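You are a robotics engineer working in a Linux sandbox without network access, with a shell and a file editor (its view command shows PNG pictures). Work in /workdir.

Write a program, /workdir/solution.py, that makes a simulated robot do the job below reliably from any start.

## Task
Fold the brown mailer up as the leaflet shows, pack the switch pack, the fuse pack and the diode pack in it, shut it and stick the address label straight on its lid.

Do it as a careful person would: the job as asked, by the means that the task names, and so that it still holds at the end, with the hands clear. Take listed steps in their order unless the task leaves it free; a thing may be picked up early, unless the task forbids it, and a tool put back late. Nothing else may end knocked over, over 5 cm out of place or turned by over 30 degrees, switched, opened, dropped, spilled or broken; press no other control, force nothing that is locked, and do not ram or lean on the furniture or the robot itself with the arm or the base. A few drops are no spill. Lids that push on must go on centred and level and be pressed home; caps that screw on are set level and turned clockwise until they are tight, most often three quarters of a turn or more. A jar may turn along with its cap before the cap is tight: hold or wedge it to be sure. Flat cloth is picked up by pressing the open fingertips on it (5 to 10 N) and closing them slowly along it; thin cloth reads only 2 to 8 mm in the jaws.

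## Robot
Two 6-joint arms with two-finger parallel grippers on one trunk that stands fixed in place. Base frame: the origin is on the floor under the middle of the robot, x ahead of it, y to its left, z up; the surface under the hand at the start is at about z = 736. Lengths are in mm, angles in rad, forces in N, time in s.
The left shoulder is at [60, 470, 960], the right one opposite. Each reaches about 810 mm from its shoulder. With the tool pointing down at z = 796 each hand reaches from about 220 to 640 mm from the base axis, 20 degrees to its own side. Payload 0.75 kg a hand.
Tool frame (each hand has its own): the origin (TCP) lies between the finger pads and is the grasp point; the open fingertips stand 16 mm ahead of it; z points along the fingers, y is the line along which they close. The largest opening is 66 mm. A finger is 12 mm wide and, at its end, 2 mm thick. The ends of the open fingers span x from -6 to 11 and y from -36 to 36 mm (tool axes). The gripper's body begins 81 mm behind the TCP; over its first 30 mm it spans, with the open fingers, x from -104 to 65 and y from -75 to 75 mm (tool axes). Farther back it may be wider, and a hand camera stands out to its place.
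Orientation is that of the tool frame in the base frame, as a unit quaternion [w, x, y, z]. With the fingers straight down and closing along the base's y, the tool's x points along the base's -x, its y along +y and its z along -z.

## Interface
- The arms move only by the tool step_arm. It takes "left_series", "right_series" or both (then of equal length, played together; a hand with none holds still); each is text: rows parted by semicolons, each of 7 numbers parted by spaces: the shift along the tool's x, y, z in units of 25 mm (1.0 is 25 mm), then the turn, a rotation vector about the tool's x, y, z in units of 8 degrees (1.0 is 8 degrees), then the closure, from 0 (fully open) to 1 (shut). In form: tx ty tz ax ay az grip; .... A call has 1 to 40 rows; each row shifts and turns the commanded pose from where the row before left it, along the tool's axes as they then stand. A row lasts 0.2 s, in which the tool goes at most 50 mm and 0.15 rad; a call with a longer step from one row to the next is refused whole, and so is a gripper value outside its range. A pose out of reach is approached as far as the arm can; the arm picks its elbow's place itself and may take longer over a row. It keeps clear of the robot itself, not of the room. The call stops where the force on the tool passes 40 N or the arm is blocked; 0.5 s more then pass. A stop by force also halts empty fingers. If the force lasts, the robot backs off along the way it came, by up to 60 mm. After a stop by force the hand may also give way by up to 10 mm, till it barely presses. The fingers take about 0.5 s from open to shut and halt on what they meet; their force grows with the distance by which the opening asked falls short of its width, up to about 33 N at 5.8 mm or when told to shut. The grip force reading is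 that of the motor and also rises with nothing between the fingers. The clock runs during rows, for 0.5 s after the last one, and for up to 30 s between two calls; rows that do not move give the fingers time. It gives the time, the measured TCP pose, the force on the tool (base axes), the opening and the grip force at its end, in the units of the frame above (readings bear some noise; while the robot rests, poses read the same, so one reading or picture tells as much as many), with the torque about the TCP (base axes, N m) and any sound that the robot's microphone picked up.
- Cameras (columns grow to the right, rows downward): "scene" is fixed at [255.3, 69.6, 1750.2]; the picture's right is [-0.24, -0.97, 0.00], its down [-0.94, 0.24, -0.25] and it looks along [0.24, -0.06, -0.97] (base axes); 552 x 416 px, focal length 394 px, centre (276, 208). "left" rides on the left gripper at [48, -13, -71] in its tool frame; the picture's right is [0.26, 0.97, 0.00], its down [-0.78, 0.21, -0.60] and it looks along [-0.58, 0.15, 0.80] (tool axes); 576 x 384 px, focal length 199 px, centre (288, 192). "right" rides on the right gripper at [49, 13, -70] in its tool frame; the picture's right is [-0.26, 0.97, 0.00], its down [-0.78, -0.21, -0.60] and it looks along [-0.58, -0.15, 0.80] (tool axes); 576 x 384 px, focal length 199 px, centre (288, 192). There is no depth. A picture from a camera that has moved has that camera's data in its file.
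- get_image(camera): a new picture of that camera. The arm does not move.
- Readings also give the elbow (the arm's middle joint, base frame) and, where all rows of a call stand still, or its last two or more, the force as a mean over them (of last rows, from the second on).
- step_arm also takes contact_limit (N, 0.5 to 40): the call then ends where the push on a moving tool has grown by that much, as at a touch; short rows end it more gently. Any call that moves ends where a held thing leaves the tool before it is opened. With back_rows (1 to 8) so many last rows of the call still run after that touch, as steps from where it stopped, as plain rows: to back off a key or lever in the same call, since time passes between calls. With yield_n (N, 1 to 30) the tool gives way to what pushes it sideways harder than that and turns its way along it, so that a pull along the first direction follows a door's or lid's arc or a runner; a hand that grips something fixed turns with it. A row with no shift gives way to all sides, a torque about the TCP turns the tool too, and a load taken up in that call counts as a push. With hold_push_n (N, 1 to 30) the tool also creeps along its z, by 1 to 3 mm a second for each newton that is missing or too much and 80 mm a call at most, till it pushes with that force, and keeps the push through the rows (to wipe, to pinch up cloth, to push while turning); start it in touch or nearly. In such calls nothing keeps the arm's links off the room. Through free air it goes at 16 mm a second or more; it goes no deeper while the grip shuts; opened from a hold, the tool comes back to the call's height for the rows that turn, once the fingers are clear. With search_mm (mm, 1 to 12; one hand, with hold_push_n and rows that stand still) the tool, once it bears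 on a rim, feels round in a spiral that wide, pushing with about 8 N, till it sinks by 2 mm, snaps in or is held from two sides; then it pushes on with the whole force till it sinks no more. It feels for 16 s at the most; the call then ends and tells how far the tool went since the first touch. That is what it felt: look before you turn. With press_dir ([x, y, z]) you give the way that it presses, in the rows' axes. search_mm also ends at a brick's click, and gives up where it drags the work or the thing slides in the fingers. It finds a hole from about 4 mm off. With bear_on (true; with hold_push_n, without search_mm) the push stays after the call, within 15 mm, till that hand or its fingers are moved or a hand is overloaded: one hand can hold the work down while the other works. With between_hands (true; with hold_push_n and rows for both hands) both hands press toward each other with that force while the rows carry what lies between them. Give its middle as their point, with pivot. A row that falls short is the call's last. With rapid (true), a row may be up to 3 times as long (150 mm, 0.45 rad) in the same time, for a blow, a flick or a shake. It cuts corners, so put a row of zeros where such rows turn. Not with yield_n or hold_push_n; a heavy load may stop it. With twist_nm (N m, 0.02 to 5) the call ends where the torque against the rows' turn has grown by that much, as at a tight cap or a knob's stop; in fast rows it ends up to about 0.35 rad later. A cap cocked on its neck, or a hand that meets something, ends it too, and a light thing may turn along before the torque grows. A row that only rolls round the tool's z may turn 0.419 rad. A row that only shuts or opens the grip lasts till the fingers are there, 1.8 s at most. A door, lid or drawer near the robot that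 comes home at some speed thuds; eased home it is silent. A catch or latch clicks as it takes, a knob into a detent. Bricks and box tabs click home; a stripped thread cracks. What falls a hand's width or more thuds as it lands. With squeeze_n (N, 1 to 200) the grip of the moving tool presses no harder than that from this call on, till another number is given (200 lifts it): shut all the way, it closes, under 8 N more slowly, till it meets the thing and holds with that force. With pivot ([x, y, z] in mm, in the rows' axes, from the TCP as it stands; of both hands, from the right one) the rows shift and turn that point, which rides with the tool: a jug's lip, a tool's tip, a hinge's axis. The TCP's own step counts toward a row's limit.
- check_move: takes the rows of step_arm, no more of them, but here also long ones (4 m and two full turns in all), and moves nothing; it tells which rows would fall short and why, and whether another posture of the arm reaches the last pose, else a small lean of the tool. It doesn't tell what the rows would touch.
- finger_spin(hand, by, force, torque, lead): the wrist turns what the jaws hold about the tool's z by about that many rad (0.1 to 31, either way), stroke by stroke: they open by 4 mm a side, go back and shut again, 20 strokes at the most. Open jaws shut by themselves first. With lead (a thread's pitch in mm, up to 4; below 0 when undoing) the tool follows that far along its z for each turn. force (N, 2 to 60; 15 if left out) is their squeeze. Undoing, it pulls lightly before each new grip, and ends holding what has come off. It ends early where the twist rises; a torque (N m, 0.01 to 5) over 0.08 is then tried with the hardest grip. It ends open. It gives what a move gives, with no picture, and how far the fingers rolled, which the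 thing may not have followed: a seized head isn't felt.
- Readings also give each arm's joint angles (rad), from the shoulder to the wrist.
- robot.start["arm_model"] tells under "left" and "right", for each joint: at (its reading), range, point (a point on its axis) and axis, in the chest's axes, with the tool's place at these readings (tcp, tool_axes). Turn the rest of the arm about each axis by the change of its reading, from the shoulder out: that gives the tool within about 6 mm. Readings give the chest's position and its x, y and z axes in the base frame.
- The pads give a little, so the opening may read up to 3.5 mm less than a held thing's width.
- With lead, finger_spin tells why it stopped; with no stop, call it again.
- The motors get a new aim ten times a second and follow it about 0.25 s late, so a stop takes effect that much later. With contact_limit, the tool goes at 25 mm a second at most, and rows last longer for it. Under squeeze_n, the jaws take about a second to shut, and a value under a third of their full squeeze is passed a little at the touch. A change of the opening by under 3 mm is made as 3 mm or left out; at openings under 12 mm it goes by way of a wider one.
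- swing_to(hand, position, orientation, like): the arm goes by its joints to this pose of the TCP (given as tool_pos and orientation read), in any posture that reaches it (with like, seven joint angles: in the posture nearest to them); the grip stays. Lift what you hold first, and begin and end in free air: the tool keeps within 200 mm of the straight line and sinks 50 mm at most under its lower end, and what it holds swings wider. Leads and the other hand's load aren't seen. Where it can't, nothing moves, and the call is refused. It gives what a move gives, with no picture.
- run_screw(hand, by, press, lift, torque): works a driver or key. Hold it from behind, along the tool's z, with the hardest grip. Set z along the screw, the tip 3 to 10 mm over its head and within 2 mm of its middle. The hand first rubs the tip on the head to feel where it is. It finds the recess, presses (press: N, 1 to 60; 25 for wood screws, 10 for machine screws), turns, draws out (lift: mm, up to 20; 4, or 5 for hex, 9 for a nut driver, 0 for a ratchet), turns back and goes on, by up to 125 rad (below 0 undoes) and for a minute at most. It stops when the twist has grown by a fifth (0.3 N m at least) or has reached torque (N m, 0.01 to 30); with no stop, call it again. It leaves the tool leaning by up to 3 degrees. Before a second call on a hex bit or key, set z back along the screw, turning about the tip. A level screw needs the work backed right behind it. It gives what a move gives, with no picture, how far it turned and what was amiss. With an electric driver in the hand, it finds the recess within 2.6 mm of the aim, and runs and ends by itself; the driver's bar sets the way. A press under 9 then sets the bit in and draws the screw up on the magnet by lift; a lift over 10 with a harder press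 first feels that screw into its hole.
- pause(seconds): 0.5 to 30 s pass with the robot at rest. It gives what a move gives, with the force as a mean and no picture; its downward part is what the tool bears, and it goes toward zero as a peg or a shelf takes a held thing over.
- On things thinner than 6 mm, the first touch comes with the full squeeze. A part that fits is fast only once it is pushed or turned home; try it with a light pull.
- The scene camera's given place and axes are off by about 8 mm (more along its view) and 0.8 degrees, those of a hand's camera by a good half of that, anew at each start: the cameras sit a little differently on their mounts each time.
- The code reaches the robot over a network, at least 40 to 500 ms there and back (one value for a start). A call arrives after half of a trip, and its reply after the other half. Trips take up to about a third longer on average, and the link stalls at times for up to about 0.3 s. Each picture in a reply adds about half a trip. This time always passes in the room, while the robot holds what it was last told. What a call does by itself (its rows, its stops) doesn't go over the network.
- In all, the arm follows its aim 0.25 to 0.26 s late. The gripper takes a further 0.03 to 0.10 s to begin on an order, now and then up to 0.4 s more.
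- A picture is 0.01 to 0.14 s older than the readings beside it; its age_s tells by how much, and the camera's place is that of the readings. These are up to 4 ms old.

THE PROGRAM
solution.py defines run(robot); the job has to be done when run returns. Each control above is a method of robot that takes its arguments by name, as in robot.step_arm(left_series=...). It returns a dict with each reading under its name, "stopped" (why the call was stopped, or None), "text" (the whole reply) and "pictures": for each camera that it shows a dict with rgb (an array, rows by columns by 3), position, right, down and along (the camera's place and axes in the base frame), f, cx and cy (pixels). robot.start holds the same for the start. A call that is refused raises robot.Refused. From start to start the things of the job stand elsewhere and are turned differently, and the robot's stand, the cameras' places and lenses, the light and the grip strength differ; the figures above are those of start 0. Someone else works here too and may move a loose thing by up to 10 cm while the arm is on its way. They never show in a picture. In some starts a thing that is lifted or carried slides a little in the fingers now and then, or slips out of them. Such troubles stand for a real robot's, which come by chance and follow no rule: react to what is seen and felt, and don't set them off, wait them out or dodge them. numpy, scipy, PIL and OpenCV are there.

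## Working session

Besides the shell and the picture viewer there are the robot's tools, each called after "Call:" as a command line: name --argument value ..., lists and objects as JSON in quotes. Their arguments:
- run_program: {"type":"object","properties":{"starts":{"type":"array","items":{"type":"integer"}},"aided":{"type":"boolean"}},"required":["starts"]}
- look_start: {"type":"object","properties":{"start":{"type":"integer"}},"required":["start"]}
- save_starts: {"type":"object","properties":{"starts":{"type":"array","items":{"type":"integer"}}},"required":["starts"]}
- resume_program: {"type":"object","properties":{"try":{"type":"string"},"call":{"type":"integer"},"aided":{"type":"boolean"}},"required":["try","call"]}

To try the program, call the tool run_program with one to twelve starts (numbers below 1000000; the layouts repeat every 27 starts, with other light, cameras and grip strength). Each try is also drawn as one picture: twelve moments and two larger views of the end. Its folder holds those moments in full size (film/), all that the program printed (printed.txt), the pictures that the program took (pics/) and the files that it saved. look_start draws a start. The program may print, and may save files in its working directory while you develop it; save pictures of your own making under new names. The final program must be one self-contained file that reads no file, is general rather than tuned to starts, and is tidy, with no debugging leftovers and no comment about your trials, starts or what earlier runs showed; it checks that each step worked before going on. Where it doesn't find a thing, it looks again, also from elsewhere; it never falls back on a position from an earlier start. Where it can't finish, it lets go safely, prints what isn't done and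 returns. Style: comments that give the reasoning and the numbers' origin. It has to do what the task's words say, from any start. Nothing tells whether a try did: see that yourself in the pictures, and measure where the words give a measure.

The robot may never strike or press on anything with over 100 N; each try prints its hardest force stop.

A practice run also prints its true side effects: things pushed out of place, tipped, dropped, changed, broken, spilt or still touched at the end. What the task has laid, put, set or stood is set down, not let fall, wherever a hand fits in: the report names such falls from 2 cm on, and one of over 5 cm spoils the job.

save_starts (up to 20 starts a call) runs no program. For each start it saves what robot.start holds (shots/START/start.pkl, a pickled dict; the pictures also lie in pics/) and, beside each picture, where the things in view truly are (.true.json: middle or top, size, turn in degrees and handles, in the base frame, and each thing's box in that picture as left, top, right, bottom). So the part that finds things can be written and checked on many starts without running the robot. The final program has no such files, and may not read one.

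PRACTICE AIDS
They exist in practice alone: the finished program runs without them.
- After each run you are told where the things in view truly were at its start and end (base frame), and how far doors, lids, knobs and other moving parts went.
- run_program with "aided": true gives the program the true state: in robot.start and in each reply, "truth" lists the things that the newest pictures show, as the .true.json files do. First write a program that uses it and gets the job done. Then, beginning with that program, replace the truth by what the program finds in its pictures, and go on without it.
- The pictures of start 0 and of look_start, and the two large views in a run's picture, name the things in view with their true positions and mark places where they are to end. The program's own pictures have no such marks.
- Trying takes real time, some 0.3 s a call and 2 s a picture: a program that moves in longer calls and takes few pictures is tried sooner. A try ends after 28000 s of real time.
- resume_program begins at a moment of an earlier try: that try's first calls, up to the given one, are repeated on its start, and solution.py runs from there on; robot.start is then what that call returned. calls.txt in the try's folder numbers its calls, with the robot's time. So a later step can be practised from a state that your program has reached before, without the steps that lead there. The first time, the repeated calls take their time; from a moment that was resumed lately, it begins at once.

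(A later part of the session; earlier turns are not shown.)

```bash
cd /workdir && cat build.py | head -30; cat src/00_head.py src/10_geometry.py src/30_kinematics.py src/40_vision.py
```

```text
"""python3 build.py [devtail.py]: concatenates src/*.py into lib.py and, with a tail or 'final', solution.py"""
import glob,sys
text='\n\n'.join(open(f).read() for f in sorted(glob.glob('/workdir/src/*.py')))
open('/workdir/lib.py','w').write(text)
if len(sys.argv)>1:
    tail='' if sys.argv[1]=='final' else '\n\n'+open('/workdir/dev/hooks.py').read()+'\n\n'+''.join(open(f).read() for f in sys.argv[1:])
    compile(text+tail,'solution.py','exec'); open('/workdir/solution.py','w').write(text+tail)
"""Fold the brown mailer, pack it, shut it and label it.

Lengths are in mm and forces in N.  Joint angles are in rad, all other angles
in degrees.  A pose is a 4 x 4 matrix; most helpers also take stacks of them.
"""
import copy
import itertools
import re
from collections import Counter, namedtuple
from functools import cached_property, partial

import cv2
import numpy as np
from scipy import ndimage, optimize, sparse
from scipy.sparse.csgraph import dijkstra
from scipy.spatial.transform import Rotation


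class Setback(Exception):
    """A step went wrong in such a way that a new look and a new try may help."""


class GiveUp(Exception):
    """The job cannot be finished."""
# ---------------------------------------------------------------------------
# Geometry
# ---------------------------------------------------------------------------

X, Y, Z = np.eye(3)
LEVEL = np.array([1.0, 1.0, 0.0])


def norm(v):
    return np.linalg.norm(v, axis=-1)


def unit(v):
    v = np.asarray(v, float)
    return v / np.maximum(norm(v), 1e-12)[..., None]


def dot(a, b):
    return (np.asarray(a) * b).sum(-1)


def sind(angle):
    return np.sin(np.radians(angle))


def cosd(angle):
    return np.cos(np.radians(angle))


def wrap(angle, period=360.0):
    return (angle + period / 2) % period - period / 2


def pose_of(axes=np.eye(3), origin=np.zeros(3)):
    axes, origin = np.asarray(axes, float), np.asarray(origin, float)
    pose = np.zeros(np.broadcast_shapes(axes.shape[:-2], origin.shape[:-1]) + (4, 4))
    pose[..., :3, :3], pose[..., :3, 3], pose[..., 3, 3] = axes, origin, 1
    return pose


def shift(offset):
    return pose_of(origin=offset)


def rotate(pose, vector):
    return np.einsum('...ij,...j->...i', pose[..., :3, :3], np.asarray(vector, float))


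def apply(pose, point):
    return rotate(pose, point) + pose[..., :3, 3]


def inverse(pose):
    back = pose_of(np.swapaxes(pose[..., :3, :3], -1, -2))
    back[..., :3, 3] = -rotate(back, pose[..., :3, 3])
    return back


def turn(axis, angle, through=np.zeros(3)):
    """Rotation about a line."""
    k = np.cross(np.eye(3), axis)
    angle = np.asarray(angle, float)[..., None, None]
    pose = pose_of(np.eye(3) + sind(angle) * k + (1 - cosd(angle)) * (k @ k))
    pose[..., :3, 3] = through - rotate(pose, through)
    return pose


def nudge(twist):
    """The small motion given by a rotation vector (rad) and a shift."""
    return pose_of(Rotation.from_rotvec(twist[..., :3]).as_matrix(), twist[..., 3:])


def twist_of(pose):
    return np.concatenate([Rotation.from_matrix(pose[..., :3, :3]).as_rotvec(), pose[..., :3, 3]], -1)


def lying(x, y, z, yaw):
    """The pose of a thing that lies level."""
    return shift(np.stack(np.broadcast_arrays(x, y, z), -1)) @ turn(Z, yaw)


def heading(vector):
    return np.degrees(np.arctan2(vector[..., 1], vector[..., 0]))


def yaw_of(pose):
    return heading(pose[..., :3, 0])


def between(a, b, share, point=np.zeros(3)):
    """Poses from a to b in which the given point of the body goes straight."""
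    share = np.asarray(share, float)[:, None]
    axes = a @ nudge(share * twist_of(inverse(a) @ b))
    return placed(axes, point, (1 - share) * apply(a, point) + share * apply(b, point))


def placed(orientation, point, target):
    """The pose with this orientation that has the body's point at the target."""
    return pose_of(orientation[..., :3, :3], target - rotate(orientation, point))
# ---------------------------------------------------------------------------
# The arms' kinematics and shape
# ---------------------------------------------------------------------------
# Six joints: waist, shoulder, elbow, forearm roll, wrist pitch, tool roll.  At
# zero the arm points straight up.  The lengths
# follow from the joints' places in robot.start["arm_model"].

UPPER_ARM, FOREARM, HAND = 305.85, 300.0, 199.7
JOINT_AXES = Z, Y, Y, Z, Y, Z
SHOULDER = {'left': np.array([60.0, 470.0, 960.0]), 'right': np.array([60.0, -470.0, 960.0])}
# The joints' ranges less a margin.  The wrist pitch stays well above zero and
# the elbow bent, because the robot's own solver loses its way at both.
JOINT_LOW = np.array([-2.6, -1.2, 0.3, -2.95, 0.3, -2.95])
JOINT_HIGH = np.array([2.6, 1.37, 2.7, 2.95, 2.1, 2.95])

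OPEN = 66.0
# A fingertip is a chisel edge at this z of the tool, between these two x.
TIP_Z, TIP_X = 15.5, (-1.0, 8.5)
TIP = np.array([np.mean(TIP_X), 0.0, TIP_Z])
FINGER_TAPER = 0.38  # how much thicker a finger gets per mm from its tip


def link_frames(shoulder, q):
    """The frames of the six joints and, last, of the tool."""
    frames = [shift(shoulder)]
    for j, (axis, length) in enumerate(zip(JOINT_AXES, (0, 0, UPPER_ARM, FOREARM, 0, 0))):
        frames.append(frames[-1] @ shift(length * Z) @ turn(axis, np.degrees(q[..., j])))
    return frames[1:] + [frames[-1] @ shift(HAND * Z)]


def forward(shoulder, q):
    return link_frames(shoulder, q)[-1]


def backward(shoulder, tool):
    """Joints for a tool pose, elbow up and wrist pitch positive.  Out of reach,
    the elbow comes out straight, which is outside its allowed range."""
    wrist = apply(tool, -HAND * Z) - shoulder
    cos_elbow = np.clip((dot(wrist, wrist) - UPPER_ARM ** 2 - FOREARM ** 2) / (2 * UPPER_ARM * FOREARM), -1, 1)
    waist, elbow = np.arctan2(wrist[..., 1], wrist[..., 0]), np.arccos(cos_elbow)
    lift = (np.arctan2(norm(wrist[..., :2]), wrist[..., 2])
            - np.arctan2(FOREARM * np.sin(elbow), UPPER_ARM + FOREARM * cos_elbow))
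    forearm = (turn(Z, np.degrees(waist)) @ turn(Y, np.degrees(lift + elbow)))[..., :3, :3]
    m = np.swapaxes(forearm, -1, -2) @ tool[..., :3, :3]
    return np.stack([waist, lift, elbow, np.arctan2(m[..., 1, 2], m[..., 0, 2]),
                     np.arccos(np.clip(m[..., 2, 2], -1, 1)), np.arctan2(m[..., 2, 1], -m[..., 2, 0])], -1)


def joint_margin(q):
    """How far (rad) the nearest joint is from its end.  The wrist bends less toward
    the side of the big camera, which would meet the forearm."""
    camera_side = 2.1 - 0.55 * np.clip(-1.3 * np.cos(q[..., 5]), 0, 1) - q[..., 4]
    return np.minimum(np.minimum(q - JOINT_LOW, JOINT_HIGH - q).min(-1), camera_side)


def trunk_gap(shoulder, tool):
    """The robot keeps the centre line of an arm 222 mm from the base's axis.  This is how much farther it is."""
    wrist = apply(tool, -HAND * Z)
    points = [shoulder + share * (wrist - shoulder) for share in (0.7, 0.85, 1)]
    return norm(np.array(points + [apply(tool, -HAND / 2 * Z), tool[..., :3, 3]]) * LEVEL).min(0) - 222


def shut_hand():
    """Balls (x, y, z, radius in the tool frame) that fill the shut hand, and how they move as it opens."""
    balls = []
    for back in (3, 8, 15, 24, 36, 52, 70):  # each finger is a wedge that widens from its tip
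        r = min(1 + 0.21 * back, 14)
        balls += [(x, side * 0.95 * r, TIP_Z - back, r) for side in (-1, 1)
                  for x in (TIP_X[0] - 0.4 * back + r, TIP_X[1] + 0.24 * back - r)]
    opening = np.sign(balls) * [0, 0.5, 0, 0]
    balls += [(x, y, -90, 15) for x in (-10, 10) for y in (-63, 63)]  # the ends of the fingers' rail
    balls += [(0, y, -95, 24) for y in (-36, 36)]
    balls += [(52, 0, -84, 19), (-80, 0, -112, 32)]  # the two cameras
    balls += [(-4, 0, -112, 38), (0, 0, -158, 36), (0, 0, -HAND, 42)]  # motors and wrist
    return np.array(balls, float), np.pad(opening, ((0, len(balls) - len(opening)), (0, 0)))


SHUT_HAND, OPENING = shut_hand()
# The fingers' tips, middles and roots and the hand's body; they suffice for coarse checks.
SPARSE = np.r_[4, 7, 16, 19, 24:39]


def hand_balls(gap, which=slice(None)):
    return SHUT_HAND[which] + np.multiply.outer(gap, OPENING[which])


def moved_balls(pose, balls):
    centres = balls[..., :3] @ np.swapaxes(pose[..., :3, :3], -1, -2) + pose[..., None, :3, 3]
    return np.concatenate([centres, np.broadcast_to(balls[..., 3:], centres.shape[:-1] + (1,))], -1)


FOREARM_BALLS = np.array([(0, 0, z, 40) for z in (0, 60, 120, 180, 240)], float)


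def balls_apart(a, b):
    """The least gap between two sets of balls."""
    gaps = norm(a[..., :, None, :3] - b[..., None, :, :3]) - a[..., :, None, 3] - b[..., None, :, 3]
    return gaps.min((-1, -2))
# ---------------------------------------------------------------------------
# Seeing the mailer
# ---------------------------------------------------------------------------


def camera_pose(picture):
    axes = Rotation.from_matrix(np.c_[picture['right'], picture['down'], picture['along']])
    return pose_of(axes.as_matrix(), picture['position'])


def table_colour(picture):
    """The table is the coldest large surface in the room; it serves as the grey card."""
    rgb = cv2.GaussianBlur(np.asarray(picture['rgb'], np.float32), (0, 0), 1.5).reshape(-1, 3)
    rgb = rgb[rgb.min(1) > 55]
    warmth = np.log(rgb[:, 0] / rgb[:, 2])
    usual = np.percentile(warmth, 6)
    for _ in range(3):
        like = abs(warmth - usual) < 0.05
        usual = np.median(warmth[like])
    return np.median(rgb[like], 0)


class View:
    """A picture, the pose of its camera and what its colours mean.
    Colours are divided by the table's, which takes out the camera's cast."""

    def __init__(self, picture, pose, table):
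        self.pose = pose
        self.focal = picture['f']
        self.centre = np.array([picture['cx'], picture['cy']]) - 0.5
        self.rgb = cv2.GaussianBlur(np.asarray(picture['rgb'], np.float32), (0, 0), 0.6) / table
        self.grey = self.rgb.mean(2)
        red, green, blue = np.moveaxis(np.log(cv2.GaussianBlur(self.rgb, (0, 0), 0.6) + 0.02), 2, 0)
        # Colour ratios hardly change in shadow.  Warmth is 0 for the table, 0.12 for
        # the feeder, 0.22 for the robot, 0.5 for the floor and 0.63 for the card.
        self.warmth, self.tint = red - blue, green - (red + blue) / 2
        self.card = (abs(self.warmth - 0.7) < 0.2) & (abs(self.tint - 0.03) < 0.08) & (self.grey > 0.2)
        self.table = (abs(self.warmth) < 0.11) & (abs(self.tint) < 0.07) & (self.grey > 0.4)
        # This mix is zero on card however it is lit, and 1 on the table.  Being linear,
        # it has its steepest slope right on a blurred edge, which a ratio would not.
        self.not_card = (self.rgb[..., 2] - 0.52 * self.rgb[..., 0]) / 0.48

    @property
    def eye(self):
        return self.pose[:3, 3]

    def project(self, points):
        local = (points - self.eye) @ self.pose[:3, :3]
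        return self.centre + self.focal * local[..., :2] / np.maximum(local[..., 2:], 1e-3)

    def edges(self, points, along):
        """For edges through these points: their pixels, their normals in the picture, and how
        far (px per mm) they move along these when the points move."""
        pixel = self.project(points)
        jacobian = np.stack([self.project(points + 0.01 * axis) - pixel for axis in (X, Y, Z)], -1) / 0.01
        normal = unit(np.einsum('nij,nj->ni', jacobian, along))[:, ::-1] * [-1, 1]
        return pixel, normal, np.einsum('ni,nij->nj', normal, jacobian)

    def ground(self, pixels, height):
        """Where the rays through these pixels reach that height."""
        pixels = (np.asarray(pixels, float) - self.centre) / self.focal
        ray = rotate(self.pose, np.concatenate([pixels, np.ones_like(pixels[..., :1])], -1))
        return self.eye + ray * (height - self.eye[2]) / np.minimum(ray[..., 2:], -1e-3)

    @cached_property
    def features(self):
        """By pixel: whether it is card, whether it is table, and the three terms of the structure
        tensor.  That is taken of the logarithm, so that an edge counts as much in shadow as in light."""
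        right, down = (cv2.Sobel(np.log(self.rgb + 0.15), -1, *order, scale=1 / 8) for order in ((1, 0), (0, 1)))
        tensor = np.dstack([(a * b).mean(2) for a, b in ((right, right), (right, down), (down, down))])
        return np.float32(np.dstack([self.card, self.table, cv2.GaussianBlur(tensor, (0, 0), 0.9)]))


def sample(image, pixels):
    """The image's values at these pixels; beyond its border they are 0."""
    shape = pixels.shape[:-1] + image.shape[2:]
    if not pixels.size:
        return np.zeros(shape)
    grid = np.float32(np.clip(pixels, -9, 9999)).reshape(-1, *pixels.shape[-2:])
    return cv2.remap(np.asarray(image, np.float32), grid, None, cv2.INTER_LINEAR).reshape(shape)


Edges = namedtuple('Edges', 'panel point pixel normal slope behind')


def visible_edges(view, mailer):
    """The panels' edges that the view should show.  normal points out of the panel,
    and behind is the panel that shows beyond the edge (-1: none)."""
    frames = mailer.frames[EDGE_PANEL]
    middle, out, face = apply(frames, EDGE_POINT), rotate(frames, EDGE_NORMAL), frames[:, :3, 2]
    to_eye = unit(view.eye - middle)
    # Where the cut face shows, the outline is made by its far rim.
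    point = middle - MID * face * np.sign(dot(face, to_eye) * dot(out, to_eye))[:, None]
    across = unit(np.cross(np.cross(face, out), to_eye))
    across *= np.sign(dot(across, out))[:, None]
    pixel, normal, slope = view.edges(point, np.cross(face, out))
    sign = np.sign(dot(slope, across))[:, None]
    margin = MID + 2.5 / np.maximum(abs(dot(slope, across)), 0.05)
    _, covered = mailer.cast(view.eye, middle - out)
    behind, depth = mailer.cast(view.eye, middle + across * margin[:, None])
    keep = ((covered > -2) & (depth > -3 * margin) & (abs(dot(face, to_eye)) > 0.05)
            & (pixel > 3).all(1) & (pixel < 2 * view.centre - 3).all(1) & (dot(to_eye, view.pose[:3, 2]) < -0.3))
    return Edges(*(a[keep] for a in (EDGE_PANEL, point, pixel, normal * sign, slope * sign, behind)))


def outline_offsets(view, mailer, reach):
    """The edges of card against table that are found within reach (px), and how far off they lie."""
    edges = visible_edges(view, mailer)
    edges = Edges(*(a[edges.behind < 0] for a in edges))
    steps = np.arange(-reach - 3, reach + 3.1, 0.5)
    line = edges.pixel[:, None] + edges.normal[:, None] * steps[:, None]
    value, card, table = (sample(image, line) for image in (view.not_card, view.card, view.table))
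    rise = value[:, 8:-4] - value[:, 4:-8]
    proper = (card[:, :-12] + card[:, 2:-10] > 0.5) & (table[:, 12:] > 0.5)
    best = np.clip((rise * proper).argmax(1), 1, rise.shape[1] - 2)
    before, peak, after = (rise[np.arange(len(best)), best + k] for k in (-1, 0, 1))
    found = proper[np.arange(len(best)), best] & (peak > 0.12) & (peak >= np.maximum(before, after))
    offset = steps[6:-6][best] + 0.25 * (after - before) / np.maximum(2 * peak - before - after, 1e-6)
    return Edges(*(a[found] for a in edges)), offset[found]


def edge_wrenches(edges, frame):
    """How far (px) each edge moves per unit of a twist given in this frame."""
    point, slope = apply(inverse(frame), edges.point), edges.slope @ frame[:3, :3]
    return np.c_[np.cross(point, slope), slope]


def robust_step(jacobian, offset, scale, stiffness, drift):
    """One least-squares step that heeds outliers little.  The unknowns are held
    to their first values by the stiffness matrix and have drifted from them."""
    step = np.zeros(len(drift))
    for _ in range(4):
        weight = 1 / (1 + ((offset - jacobian @ step) / scale) ** 2)
        information = jacobian.T @ (jacobian * weight[:, None])
        step = np.linalg.solve(information + stiffness, jacobian.T @ (weight * offset) - stiffness @ drift)
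    return step, information


def fit_camera(view, mailer, reaches=(14, 10, 6, 4, 2, 2)):
    """Move the view's camera until the mailer's outline fits.  Gives the information
    matrix of the camera's twist and the number of edge points that fit."""
    stiffness = np.diag(np.repeat([0.05, 30.0], 3) ** -2)
    for reach in reaches:
        edges, offset = outline_offsets(view, mailer, reach)
        step, information = robust_step(-edge_wrenches(edges, view.pose), offset, reach / 5, stiffness, np.zeros(6))
        view.pose = view.pose @ nudge(step)
    return information, (abs(offset) < 0.7).sum()


def best_match(view, evidence, draw, size, near, spread, yaws, cell, method):
    """Slide the templates draw(yaw, ticks), size wide, over a level plan of the evidence,
    within the spread of the point near.  Gives the best score and its pose."""
    half, slack = int(size / 2 / cell), int(spread / cell)
    ticks = cell * np.arange(-half - slack, half + slack + 1)
    plan = sample(evidence, view.project(near + np.stack(np.meshgrid(ticks, ticks, [0.0]), -1)[:, :, 0]))
    found = []
    for yaw in yaws:
        template = draw(yaw, ticks[slack:len(ticks) - slack]).astype(np.float32)
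        _, score, _, corner = cv2.minMaxLoc(cv2.matchTemplate(plan, template, method))
        found.append((score, *ticks[np.add(corner, half)], yaw))
    score, x, y, yaw = max(found)
    return score, lying(near[0] + x, near[1] + y, near[2], yaw)


def search(view, mailer, spread, yaws, cell=5.0):
    """Find the mailer, in its present shape, by its silhouette.  Gives the score (up to 1) and the mailer."""
    near = mailer.pose[:3, 3]

    def draw(yaw, ticks):
        trial = mailer.at(lying(*near, yaw))
        shape = np.zeros((len(ticks),) * 2, np.uint8)
        for name in NAMES:
            corners = (view.ground(view.project(trial.corners(name)), near[2]) - near)[:, :2]
            cv2.fillPoly(shape, [np.rint(np.clip((corners - ticks[0]) / cell, -999, 999)).astype(np.int32)], 1)
        # Card is expected inside the silhouette and table in a band round it.
        template = 2.0 * shape - cv2.dilate(shape, np.ones((9, 9)))
        return template / abs(template).sum()

    score, pose = best_match(view, 1.0 * view.card - view.table, draw, 660, near, spread, yaws, cell, cv2.TM_CCORR)
    return score, mailer.at(pose)
```

```bash
cd /workdir && cat src/50_room.py; python3 - <<'E'
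import re,glob,ast
s=''.join(open(f).read() for f in sorted(glob.glob('src/*.py')))
t=ast.parse(s)
names=set()
for n in ast.walk(t):
    if isinstance(n,(ast.FunctionDef,ast.ClassDef)): names.add(n.name)
for n in t.body:
    if isinstance(n,ast.Assign):
        for x in ast.walk(n):
            if isinstance(x,ast.Name) and isinstance(x.ctx,ast.Store): names.add(x.id)
print([n for n in names if len(re.findall(r'\b'+n+r'\b',s))<2])
for f in sorted(glob.glob('src/*.py')): print(f,sum(len(l)>121 for l in open(f)),max(map(len,open(f))))
E
python3 -m pyflakes --version; python3 -m pycodestyle --version
```

```text
# ---------------------------------------------------------------------------
# The other things on the table
# ---------------------------------------------------------------------------

PACKS = {'switch pack': (56.0, 40.0), 'fuse pack': (52.0, 32.0), 'diode pack': (58.0, 36.0)}
PACK_HEIGHT = 16.0
LABEL = (70.0, 46.0)
LABEL_HEIGHT = 75.5
# The label lies on its feeder's front edge; the feeder's middle is this far along the label's y.
FEEDER, FEEDER_BEHIND = (120.0, 120.0), 60.0

# How things look from above: rectangles round one middle, with colours divided by the table's.
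WHITE = (1.6, 1.4, 1.25)
LOOKS = {name: [(size, colour), (np.multiply(size, (0.89, 0.74)), WHITE)] for (name, size), colour
         in zip(PACKS.items(), ((0.35, 0.6, 1.05), (1.5, 0.35, 0.27), (0.5, 0.9, 0.48)))}
LOOKS['label'] = [(LABEL, WHITE)]
ON_TABLE, ON_FEEDER, ON_CARD = (1.0, 1.0, 1.0), (0.5, 0.47, 0.45), (0.9, 0.62, 0.42)
SURE = 0.6  # a thing's picture correlates with its looks by more than this, and nothing else does
SURE_IN_BOX = 0.45  # there a pack has its neighbours in the picture too


def hues(rgb, brightness):
    """Two colour ratios and the brightness, with the given weight; all are 0 on the table."""
    red, green, blue = np.moveaxis(rgb, 2, 0)
    grey = rgb.mean(2)
    return np.dstack([(red - blue) / (grey + 0.1), (2 * green - red - blue) / (grey + 0.1), brightness * (grey - 1)])


def spot(view, name, ground, near, spread, yaws, cell):
    """Find a pack or the label by its looks on a ground of this colour; near is at the height of its top.
    Gives the correlation and the pose of its top."""
    width, brightness = (100, 3.0) if name == 'label' else (80, 0.4)

    def draw(yaw, ticks):
        local = apply(turn(Z, -yaw), np.stack(np.meshgrid(ticks, ticks, [0.0]), -1)[:, :, 0])
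        rgb = np.full(local.shape, ground)
        for size, colour in LOOKS[name]:
            inside = (np.divide(size, 2) - abs(local[..., :2])).min(-1)
            rgb += (colour - rgb) * np.clip(inside / cell + 0.5, 0, 1)[..., None]
        return hues(cv2.GaussianBlur(rgb, (0, 0), 0.8), brightness)

    return best_match(view, hues(view.rgb, brightness), draw, width, np.asarray(near), spread, yaws, cell,
                      cv2.TM_CCOEFF_NORMED)


def spot_loose(view, name, table_z):
    """The same anywhere on the table.  The label's feeder faces the robot."""
    if name in PACKS:
        return spot(view, name, ON_TABLE, (480, 0, table_z + PACK_HEIGHT), 390, range(0, 180, 10), 3)
    return spot(view, name, ON_FEEDER, (560, 100, table_z + LABEL_HEIGHT), 280, range(-175, 0, 5), 3)


def spot_closely(view, name, ground, guess, spread=25.0, turns=24):
    """The same for a thing whose pose is roughly known; it need not lie level."""
    score, view = 0.0, copy.copy(view)
    for spread, yaws, cell in ((spread, range(-turns, turns + 1, 4), 2.0), (3.0, np.arange(-4, 4.1, 0.5), 0.7)):
        eye, view.pose = view.pose, inverse(guess) @ view.pose
        score, found = spot(view, name, ground, np.zeros(3), spread, yaws, cell)
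        guess, view.pose = guess @ found, eye
    return score, guess


def fit_label(view, pose):
    """Fit the label's outline against the card.  That tells its turn to about half a degree, and how it droops."""
    corners = rectangle_corners(LABEL)
    points = np.linspace(corners, np.roll(corners, -1, 0), 24)[2:-2].reshape(-1, 3)
    along = np.cross(Z, np.trunc(points / (*np.divide(LABEL, 2), 1)))
    steps, drift = np.arange(-2, 2.1, 0.25), np.zeros(6)
    stiffness = np.diag(0.15 / np.r_[np.radians([3, 3, 30]), 30, 30, 1]) ** 2  # px of noise over the doubts
    for _ in range(4):
        point = apply(pose, points)
        pixel, normal, slope = view.edges(point, rotate(pose, along))
        blue = sample(view.rgb[..., 2], pixel[:, None] + normal[:, None] * steps[:, None])
        fall = np.maximum(-np.gradient(blue, axis=1), 1e-4) ** 3
        on_card = sample(view.warmth, pixel + 3 * normal) > 0.45
        if on_card.mean() < 0.4:
            break
        offset = (fall @ steps / fall.sum(1))[on_card]
        # The white is overexposed, which pushes all edges outward alike.
        jacobian = edge_wrenches(Edges(None, point, pixel, normal, slope, None), pose)[on_card]
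        step, _ = robust_step(jacobian, offset - np.median(offset), 0.2, stiffness, drift)
        pose, drift = pose @ nudge(step), drift + step
    return pose


def disc(radius):
    return cv2.getStructuringElement(cv2.MORPH_ELLIPSE, (2 * int(radius) + 1,) * 2)


def morph(mask, operation, radius):
    return cv2.morphologyEx(mask.astype(np.uint8), operation, disc(radius)) > 0


def rectangle_corners(size, z=0.0):
    return np.array([(-1, -1, 1), (1, -1, 1), (1, 1, 1), (-1, 1, 1)]) * [size[0] / 2, size[1] / 2, z]


class Room:
    """What hands and mailer have to keep clear of, as plan views with a height each.

    A thing's picture, cast on the table from the scene camera, covers its true
    footprint, so the plans err on the safe side."""

    CELL = 4.0
    XS, YS = np.arange(-200, 1200, CELL), np.arange(-1100, 1100, CELL)
    # The robot's mounting plate ends at this x and z; a turret stands under each shoulder.
    PLATE_X, PLATE_Z, TURRET = 187.0, 833.0, 85.0
    nudging = False  # whether the mailer may push packs aside, for want of another way

    def __init__(self, view, mailer, found):
        self.table_z, label = mailer.pose[2, 3], found['label']
        self.places = np.stack(np.meshgrid(self.XS, self.YS, [self.table_z], indexing='ij'), -1)[:, :, 0]
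        pixels = view.project(self.places)
        bare = (cv2.GaussianBlur(abs(view.warmth), (0, 0), 1) < 0.085) & view.table & (view.grey > 0.5)
        plate = self.places[..., 0] < self.PLATE_X
        bare = morph((sample(bare, pixels) > 0.5) & ~plate, cv2.MORPH_OPEN, 2)
        hull = cv2.convexHull(self.places[self.large(bare)][:, :2].astype(np.float32))
        hull = cv2.approxPolyDP(hull, 6, True)[:, 0]
        sides = np.roll(hull, -1, 0) - hull
        self.inward = -unit(sides[sides[:, 0].argmin()])  # along the table's left edge
        rightward = self.inward[::-1] * [1, -1]
        self.off_table = self.distances(self.polygon(hull))
        self.from_edge = self.distances(~self.polygon(hull))
        # The table goes on behind the leaflets and to the right of the picture.
        top = self.polygon(np.concatenate([hull + a * self.inward + b * rightward
                                           for a in (0, 500) for b in (0, 500)]))
        known = [mailer.corners(name) for name in NAMES]
        known += [apply(found[name], rectangle_corners(size)) for name, size in PACKS.items()]
        feeder = np.concatenate([apply(label, rectangle_corners(FEEDER, z) + FEEDER_BEHIND * Y)
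                                 for z in (0, -LABEL_HEIGHT)])
        known += [feeder, apply(label, rectangle_corners(LABEL))]
        known = np.any([self.polygon(view.ground(view.project(c), self.table_z)) for c in known], 0)
        things = morph(top & ~plate & ~morph(bare, cv2.MORPH_DILATE, 1) & ~morph(known, cv2.MORPH_DILATE, 3),
                       cv2.MORPH_OPEN, 3)
        depth = self.places[..., :2] @ self.inward - (hull @ self.inward).min()
        turrets = np.any([norm((self.places - s) * LEVEL) < self.TURRET for s in SHOULDER.values()], 0)
        # Small things are as low as the wooden block, large ones as the torch; the leaflets stand at the back.
        self.layers = {'things': (self.distances(things), self.table_z + 40),
                       'large things': (self.distances(self.large(things)), self.table_z + 82),
                       'leaflets': (self.distances(self.large(things & (depth > 400))), self.table_z + 270),
                       'feeder': (self.distances(self.polygon(feeder)), label[2, 3]),
                       'label': (self.distances(self.polygon(apply(label, rectangle_corners(LABEL)))), label[2, 3]),
                       'plate': (self.distances(plate), self.PLATE_Z),
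                       'turrets': (self.distances(turrets), 1000.0)}
        self.put_packs(found)

    def put_packs(self, poses, wanted=None):
        """The mailer keeps clear of all packs, the hands only of those that they are not after."""
        for layer, names in (('all packs', set(PACKS)), ('packs', set(PACKS) - {wanted})):
            plan = np.zeros(self.places.shape[:2], bool)
            for name in names & set(poses):
                plan |= self.polygon(apply(poses[name], rectangle_corners(PACKS[name])))
            self.layers[layer] = (self.distances(plan), self.table_z + PACK_HEIGHT)

    def polygon(self, points):
        """The plan of the points' convex hull."""
        cells = np.rint((points[:, :2] - [self.XS[0], self.YS[0]]) / self.CELL).astype(np.int32)
        plan = np.zeros(self.places.shape[:2], np.uint8)
        return cv2.fillConvexPoly(plan, cv2.convexHull(cells[:, ::-1].copy()), 1) > 0

    def large(self, plan):
        """The plan's connected patches of more than 80 cm2."""
        labels, _ = ndimage.label(plan)
        return plan & (np.bincount(labels.ravel())[labels] * self.CELL ** 2 > 8000)

    def distances(self, plan):
        cells = cv2.distanceTransform((~plan).astype(np.uint8), cv2.DIST_L2, cv2.DIST_MASK_PRECISE)
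        return np.minimum(cells, 1000) * np.float32(self.CELL)

    def cells(self, points):
        return tuple(np.clip((points[..., k] - ticks[0]) / self.CELL + 0.5, 0, len(ticks) - 1).astype(np.int32)
                     for k, ticks in enumerate((self.XS, self.YS)))

    def clearance(self, balls, layers=None):
        """The least gap between a set of balls and the things in the room."""
        plumb, nearest = self.cells(balls), np.inf
        # The leaflets lean back by 25 degrees; two thirds of that are counted on.
        slanted = self.cells(balls[..., :2] - 0.3 * (balls[..., 2:3] - self.table_z) * self.inward)
        for name in layers or self.layers.keys() - {'all packs'}:
            (distances, top), cells = self.layers[name], slanted if name == 'leaflets' else plumb
            nearest = np.minimum(nearest, distances[cells] ** 2 + np.maximum(balls[..., 2] - top, 0) ** 2)
        return (np.sqrt(nearest) - balls[..., 3]).min(-1)

    def crowding(self, mailer, stations):
        """How badly the mailer, in its present shape, lies at these stations: from 0 (well) to 1 (not at all)."""
        rim = apply(mailer.at(np.eye(4)).frames[EDGE_PANEL], EDGE_POINT)[::3]
        rim = moved_balls(stations, np.c_[rim, np.zeros(len(rim))])
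        raised = rim[:, rim[0, :, 2] > self.table_z + 25]
        corners = moved_balls(stations, np.c_[PANELS['bottom'].outline, np.zeros((4, 2))])
        tight = [(35 - self.clearance(rim, ('things', 'large things', 'feeder'))) / 30,
                 np.minimum((35 - self.clearance(rim, ['all packs'])) / 27, 0.9 if self.nudging else np.inf),
                 self.off_table[self.cells(corners)].max(1) / 45,
                 self.off_table[self.cells(rim)].max(1) / 400]
        if raised.size:
            tight.append((35 - self.clearance(raised, ('plate', 'label', 'leaflets'))) / 30)
        return np.max(tight, 0)
['run']
src/00_head.py 0 82
src/10_geometry.py 0 103
src/20_mailer.py 0 120
src/30_kinematics.py 0 114
src/35_arms.py 0 121
src/40_vision.py 0 117
src/45_shape.py 2 128
src/50_room.py 0 118
src/55_strokes.py 21 143
src/58_planning.py 2 124
src/60_bench.py 6 158
src/65_handling.py 6 135
src/70_folding.py 8 158
src/75_packing.py 1 122
src/80_fetching.py 7 131
src/90_job.py 4 143
python3.13: No module named pyflakes
python3.13: No module named pycodestyle
```

```bash
cd /workdir && cat src/55_strokes.py | sed -n '1,99p;122,220p;252,360p'; awk 'length>120{print FILENAME":"FNR": "$0}' src/58*.py
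```

```text
# ---------------------------------------------------------------------------
# Strokes: what a hand does, told in the mailer's frame
# ---------------------------------------------------------------------------
# A stroke can be made in many ways, with the hand leaning this way or that.
# All of them are worked out together, so that the arms can take their pick.

DOWN = turn(Y, 180)
BOTH = (1, -1)
ALL_ROUND = np.arange(0, 360, 15)
UPPER_ROLLS = (90, 135, 180, 225, 270)
TIPPING = 28.0  # lifting the front wall by that much leaves room for a fingertip under the sides

# axes: the tool's orientation.  spot: where it touches, on the flat blank.  finger: the
# one that touches (+-1, along the tool's y).  follow: the share of a panel's turn that the tool makes too.
Ways = namedtuple('Ways', 'axes spot finger follow cost')
# A pose on a stroke, for each way.  shape is how the mailer is bent by then;
# the hand has to be clear of all its panels but those named in touching.
Key = namedtuple('Key', 'tool gap shape touching speed push wait', defaults=((), 60.0, NO_PUSH, 0.0))


def leaning(azimuth, elevation, roll):
    """The orientation that has the wrist in this direction from the tip.  At roll 180
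    the big camera is uppermost; at 90 the finger +1 is, at 270 the finger -1."""
    return turn(Z, azimuth) @ turn(Y, 90 - np.asarray(elevation)) @ DOWN @ turn(Z, -np.asarray(roll))


def all_ways(spots, azimuths, elevations, rolls, fingers=(1,), follows=(0,)):
    spot, azimuth, elevation, roll, finger, follow = map(np.array, zip(*itertools.product(
        spots, azimuths, elevations, rolls, fingers, follows)))
    return Ways(leaning(azimuth, elevation, roll), spot.astype(float), finger, follow, np.zeros(len(spot)))


def some(ways, index):
    return Ways(*(values[index] for values in ways))


def fingertip(finger, gap):
    return TIP + np.multiply.outer(finger, Y) * gap / 2


def touching(axes, finger, gap, point, toward):
    """The tool pose in which the fingertip's corner that leads in this direction is at the point."""
    lead = np.clip(8 * rotate(inverse(axes), toward), -1, 1)
    return placed(axes, fingertip(finger, gap) + lead * (np.ptp(TIP_X) / 2, 0 if gap else 1.5, 0), point)


def backed_off(key, back=30.0, up=12.0):
    return key._replace(tool=shift(up * Z) @ key.tool @ shift(-back * Z), speed=100.0, push=NO_PUSH, wait=0.0)


class Stroke:
    """The ways in which keys_for(shape, ways) leaves the hand clear of table and mailer.
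    The first two keys are free of the card; the third touches it or takes hold.
    Each of the variants gives other angles that some hinges may take meanwhile.
    toll(arm, ways, stations) gives further costs, by station and way."""

    def __init__(self, shape, ways, keys_for, variants=(), picking=False, toll=None):
        self.keys_for, self.picking, self.toll = keys_for, picking, toll
        keys = keys_for(shape, ways)
        room, alive = np.full((2, len(ways.cost)), np.inf), np.arange(len(ways.cost))
        varied = [key._replace(shape=key.shape.bent(angles)) for key in keys[2:] for angles in variants]
        for key in keys[len(keys) // 2:] + keys[:len(keys) // 2] + varied:
            hand = hand_balls(key.gap)
            balls = moved_balls(key.tool[alive], hand)
            gaps = np.minimum(key.shape.distance(balls[..., :3], [n for n in NAMES if n not in key.touching]) - hand[:, 3],
                              1.5 * (balls[..., 2] - hand[:, 3]))
            # The farther from the tips, the less sure is a ball's place relative to the card.
            # The first key is reached at speed and before a close look.
            shares = (gaps - 10) / 6 if key is keys[0] else (gaps + 1) / (np.minimum(0.17 * (TIP_Z - hand[:, 2]), 20) + 1)
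            room[:, alive] = np.minimum(room[:, alive], [part.min(1) for part in np.split(shares, [20], 1)])
            alive = alive[room[:, alive].min(0) > 0.3]
        # A finger that brushes the card does less harm than the hand's body.
        self.ways = some(ways._replace(cost=ways.cost + [2, 5] @ np.maximum([[1.0], [1.25]] - room, 0) ** 2), alive)
        self.keys = [key._replace(tool=key.tool[alive]) for key in keys]

    def keeping(self, index):
        """A copy with only these ways."""
        kept = copy.copy(self)
        kept.ways, kept.keys = some(self.ways, index), [key._replace(tool=key.tool[index]) for key in self.keys]
        return kept

    def thinned(self, count):
        """A copy with no more than that many ways, cheap ones by preference."""
        return self.keeping(np.argsort(self.ways.cost + np.random.default_rng(0).uniform(0, 3, len(self.ways.cost)))[:count])

    def single(self, index, shape):
        """The keys of one way, for the mailer's shape as it is known now."""
        return [key._replace(tool=key.tool[0]) for key in self.keys_for(shape, some(self.ways, [index]))]


def pressing(shape, spots, variants=(), push=-18 * Z, elevations=(43, 54, 68)):
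    """The shut fingertips come down on one of these spots (in the mailer's frame)."""
    def keys_for(shape, ways):
        on = Key(touching(ways.axes, 1, 0, ways.spot, -Z), 0, shape, speed=12, push=push, wait=0.2)
        return [backed_off(on, 20, 25), backed_off(on, 0, 6), on]

    return Stroke(shape, all_ways(spots, ALL_ROUND[::2], elevations, UPPER_ROLLS), keys_for, variants)


def flap_length(name):
    panel = PANELS[name]
    return ((panel.outline - panel.hinge[:2]) @ panel.outward[:2]).max()


def spots_on(name, out, along, z=0.0):
    """Points of the blank that far out from a panel's hinge and along it; z = 0 is the underside."""
    panel = PANELS[name]
    return [panel.hinge * LEVEL + o * panel.outward + a * hinge_axis(name) + z * Z
            for o in np.atleast_1d(out) for a in along]


def astride(name, spots, skews, pitches=(0,), finger=-1):
    """Ways in which the hand points at a flat panel's hinge from outside, with a finger toward each face.
    The upper (1) or the lower (-1) finger does the work.  follow is how far the hand is pitched up about the hinge."""
    outward = PANELS[name].outward
    ways = all_ways(spots, heading(outward) + np.array(skews), [0], (90, 270), follows=pitches)
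    return ways._replace(finger=finger * np.sign(ways.axes[:, 2, 1]), cost=3 + 3 * ways.axes[:, :3, 2] @ outward)


def on_the_way(shape, goals, step=18.0):
    """The shapes from this one through each of the goals, no more than a step apart in the sum of their angles."""
    shapes = [shape]
    for goal in goals:
        start = shapes[-1]
        count = int(sum(abs(angle - start.angles[n]) for n, angle in goal.items()) / step) + 1
        shapes += [start.bent({n: start.angles[n] + (angle - start.angles[n]) * k / count for n, angle in goal.items()})
                   for k in range(1, count + 1)]
    return shapes


def raising(shape, name, along, goal, lift, shove, then=()):
    """Raise a flap that lies flat to the goal, at one of these places along its cut edge, which takes the force lift.
    If further goals are given, the finger lets go, slips under the flap and carries it on to them.

    No finger gets under card on a table.  But a steep finger that stands on the table and presses its pad
    against the cut edge carries it up by friction.  The blank yields to that push, and the arm falls back
    by some mm now and then; so the finger goes on shoving the blank toward the other hand while it rises."""
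    outward, axis = PANELS[name].outward, hinge_axis(name)

    def keys_for(shape, ways):
        def key(bent, out, up=0.0, pitch=ways.follow, overlap=0.0, push=NO_PUSH, **more):
            frame = np.eye(4) if bent is shape else bent.frame[name]
            point = apply(frame, ways.spot - overlap * outward) + out * outward + up * Z
            return Key(touching(turn(axis, pitch) @ ways.axes, ways.finger, OPEN, point, -Z), OPEN, bent, (name,),
                       push=rotate(frame, push), **more)

        press, shapes = -shove * outward, on_the_way(shape, [goal], 13)[1:]
        near = key(shape, 5, 6)
        keys = [backed_off(near, 20, 15), near, key(shape, 3.5, push=-4 * Z, speed=12, wait=0.2),
                key(shape, 0, push=press / 4 - 3 * Z, speed=8), key(shape, -2, push=press - 2 * Z, speed=4, wait=0.4)]
        keys += [key(bent, -2 - 8 * k / len(shapes), push=press + lift * Z, speed=25) for k, bent in enumerate(shapes, 1)]
        keys.append(key(shapes[-1], 10, 5))
        if then:
            keys += [key(shape, 12, 8, 48), *(key(shape, out, 2, 48, speed=25) for out in (12, -20))]
            keys += [key(bent, -6, 0, 48, 16, speed=100) for bent in on_the_way(shape, then, 36)[1:]]
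            keys += [keys[-3], keys[-5]]
        return keys + [backed_off(keys[-1], 25, 10)]

    ways = astride(name, spots_on(name, flap_length(name), along, 0.6), (-24, -12, 0, 12, 24), (66, 74, 82))
    return Stroke(shape, ways._replace(cost=6 * ways.cost + (ways.follow < 70)), keys_for)


def under_edge(shape, name, ways, axes, face, gap=OPEN):
    """The tool pose in which a finger bears on a flap's underside with its tip at the way's spot; or, while
    the finger's face (given as a direction toward the tip) leans over the flap, with that face on the flap's edge."""
    panel, frame = PANELS[name], shape.frame[name]
    overlap = flap_length(name) - (ways.spot - panel.hinge) @ panel.outward
    face = rotate(inverse(frame), face)
    lean = np.maximum(np.arctan2(-face[:, 2], -face @ panel.outward), 0)[:, None]
    point = ways.spot + overlap[:, None] * ((1 - np.cos(lean)) * panel.outward - np.sin(lean) * Z)
    return touching(axes, ways.finger, gap, apply(frame, point), frame[:3, 2])


def tipped(shape):
    """How the mailer hangs when its front wall is lifted by TIPPING."""
    angle = np.degrees(np.arcsin(TIPPING / flap_length('bottom')))
    return shape.bent({'bottom': angle, 'front wall': 90 - angle})


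def scooping(shape, name, along, hinge, goal, rest):
    """A finger slips under a flap while the mailer is tipped, and bends the hinge to the goal and back to rest."""
    outward, axis = PANELS[name].outward, hinge_axis(name)

    def keys_for(shape, ways):
        def key(angle, **more):
            bent, pitch = shape.bent({hinge: angle}), turn(axis, 36 + ways.follow * angle)
            return Key(under_edge(bent, name, ways, pitch @ ways.axes, rotate(pitch, -outward)), OPEN, bent, (name, hinge), **more)

        under = Key(touching(key(0).tool, ways.finger, OPEN, ways.spot + 10 * outward + 6 * Z, -Z), OPEN, tipped(shape), (name,), 40)
        near = under._replace(tool=shift(20 * outward) @ under.tool)
        arc = [key(angle) for angle in (*np.linspace(20, goal, 7), (goal + rest) / 2, rest)]
        arc[-3] = arc[-3]._replace(wait=2.0)
        return [backed_off(near, 20, 15), near, under, *arc, backed_off(arc[-1])]

    spots = spots_on(name, flap_length(name) - 20, along)
    return Stroke(shape, astride(name, spots, range(-36, 37, 12), (0, 0.12, 0.25)), keys_for)


def doubling(shape, name, ways, goals, dwell):
    """Fold a flap over toward its parent, from the side of the fold: one finger pushes it round through these goals,
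    the other stays just behind the parent.  follow is how far the hand turns."""
    base = PANELS[name].parent

    def keys_for(shape, ways):
        def key(bent):
            left = goals[-1][name] - bent.angles[name]
            frame = bent.frame[base] @ turn(hinge_axis(name), -np.clip(0.6 * left - 6, 0, ways.follow))
            axes, across = frame @ ways.axes, frame[:, :3, 2]
            height = apply(inverse(bent.frame[base]) @ bent.frame[name], ways.spot[0])[2]
            gap = np.clip(height / (across[0] @ bent.frame[base][:3, 2]), 0, OPEN)
            return Key(under_edge(bent, name, ways, axes, axes[:, :3, 2] - FINGER_TAPER * across, gap), gap, bent, (name, base), 30)

        arc = [key(bent) for bent in on_the_way(shape, goals, 24)]
        near = backed_off(arc[0], 8, 0)
        # The finger that pushed has to clear the flap's edge, or it drags the flap open again; so the other stays.
        off = arc[-1]._replace(tool=arc[-1].tool @ shift(np.outer(ways.finger, Y) * (OPEN - arc[-1].gap) / 2 - 8 * Z), gap=OPEN)
        return [backed_off(near), near, *arc[:-1], arc[-1]._replace(wait=dwell), off, backed_off(off, 65, 0)._replace(speed=50)]

    return Stroke(shape, ways, keys_for)


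def shutting(shape, stages):
    """Take the corner of lid and tuck flap between the fingertips and lead both through these pairs of angles.
    Then the flap slides down past the front finger, which opens only when the flap is well behind
    the front wall, and the other finger presses the lid home."""
    def keys_for(shape, ways):
        def key(lid, tuck, pitch, gap, inset, **more):
            bent = shape.bent({'lid': lid, 'tuck': tuck})
            tool = placed(turn(X, -pitch) @ ways.axes, fingertip(ways.finger, gap), ways.spot - inset * Y)
            return Key(bent.frame['lid'] @ tool, gap, bent, ('lid', 'tuck'), **{'speed': 35, **more})

        # Either tip bears this far from the corner, as long as the hand opens wide enough.
        insets = [min(36, 29 / cosd(tuck / 2)) for _, tuck in stages]
        arc = [key(lid, tuck, 90 - tuck / 2, 2 * inset * cosd(tuck / 2) + CARD * sind(tuck / 2), inset)
               for (lid, tuck), inset in zip(stages, insets)]
        home = [key(71, 112, 48, 39, 36), key(77, 104, 66, 42, 36), key(83, 96, 75, OPEN, 30), key(90, 90, 80, OPEN, 26)]
        near = backed_off(arc[0], 8, 0)
        return [backed_off(near), near, *arc, *home, home[-1]._replace(push=-14 * Z, wait=2.0), backed_off(home[-1], 30, 40)]

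    return Stroke(shape, astride('tuck', spots_on('tuck', 0, (-30, 0, 30)), range(-40, 41, 10)), keys_for)


def sweeping(shape, name, ways, hinge, goal, dwell, rest, rubbing, haste=1.0, slide_to=np.inf, force=0.0, heel=0.0, variants=()):
    """The shut fingers push a panel until the hinge is bent to the goal, dwell, and ease off to rest.
    Meanwhile the hand tips about the mailer's x, haste times faster than the panel, and its tips slide on the panel
    until they are slide_to from its hinge.  They bear with their very end, or with their flank as far back as heel."""
    def keys_for(shape, ways):
        now, panel = shape.angles[hinge], PANELS[name]
        ahead = np.sign(goal - now) * Z
        slide = np.outer(np.minimum(slide_to - (ways.spot - panel.hinge) @ panel.outward, 0), panel.outward)

        def key(angle, off=0.0, out=True):
            bent, share = shape.bent({hinge: angle}), (angle - now) / (goal - now)
            frame = bent.frame[name]
            axes = turn(X, ways.follow * min(haste * share, 1)) @ ways.axes
            point = apply(frame, ways.spot + (min(1.5 * share, 1) if out else 1) * slide - (off + FINGER_TAPER * heel) * ahead)
            return Key(touching(axes, 1, 0, point, rotate(frame, ahead)) @ shift(heel * Z), 0, bent, rubbing,
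                       push=force * share * (not off) * rotate(frame, ahead))

        arc = [key(angle) for angle in np.linspace(now, goal, 9)[1:]]
        home = [key(angle, out=False) for angle in np.linspace(goal, rest, 4)[1:-1]] + [key(rest, 6, False)]
        return [backed_off(key(now, 20), 40), key(now, 6), *arc[:-1], arc[-1]._replace(wait=dwell), *home, backed_off(home[-1])]

    return Stroke(shape, ways, keys_for, variants)


def pinching(shape, name, spots, goals=(), dwell=0.0, rubbing=(), push=NO_PUSH, upright=()):
    """Take a flap by its faces, lead it through these goals, dwelling at the last but one, and let go.
    No second hand is needed: the table takes the hinge's moment under the rest of the blank."""
    def keys_for(shape, ways):
        def key(bent, gap=0.0, **more):
            return Key(bent.frame[name] @ placed(ways.axes, TIP, ways.spot), gap, bent, (name, *rubbing), **more)

        # The hand cannot lie flatter than 38 degrees; a lower flap is scooped up by the closing fingers.
        lack = max(38 - shape.slope(name), 0)
        held = shape.bent({name: shape.angles[name] + lack})
        keys = [key(held, min(32 + 1.6 * lack, OPEN))._replace(shape=shape, touching=()),
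                key(held.bent(upright), speed=30, wait=1.0, push=push)]
        for goal in goals:
            if goal is goals[-1]:
                keys[-1] = keys[-1]._replace(wait=keys[-1].wait + dwell)
            keys += map(key, on_the_way(keys[-1].shape, [goal])[1:])
        keys.append(key(keys[-1].shape, 36 if goals else keys[0].gap, wait=0.6))
        return [backed_off(keys[0], 40, 5), *keys, backed_off(keys[-1], 40, 5)]

    return Stroke(shape, astride(name, spots, np.arange(-50, 51, 12.5)), keys_for)


def handles(shape):
    """The pinches by which the mailer can be towed."""
    grips = [(['front wall'], 42, (-55, -28, 28, 55), MID)]
    for side in SIDES:
        if shape.locked(side):
            grips.append((side_panels(side) + ears_of(side), 49, (-25, -12, 12, 25), 4.8))
        elif shape.slope(f'{side} outer wall') < 10:
            grips.append(([f'{side} inner wall'], 42, (-28, 0, 28), MID))
    # Friction in its hinge leaves the front wall the more upright, the more it was held so.
    upright = {'front wall': 88} if shape.angles['front wall'] > 60 else {}
    return [pinching(shape, name, spots_on(name, *place), rubbing=layers, upright=upright)
            for (name, *layers), *place in grips if shape.slope(name) > 16]
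src/58_planning.py:148:         strains[:, free] = np.maximum(self.crowding[free], hold_strain(room, arms, mailer.at(np.eye(4)), self.poses[free]))
src/58_planning.py:161:         links.append(np.c_[np.full(len(near), x.size), near, (self.apart(self.poses[near], self.start) + 1) * toll[near]])
```

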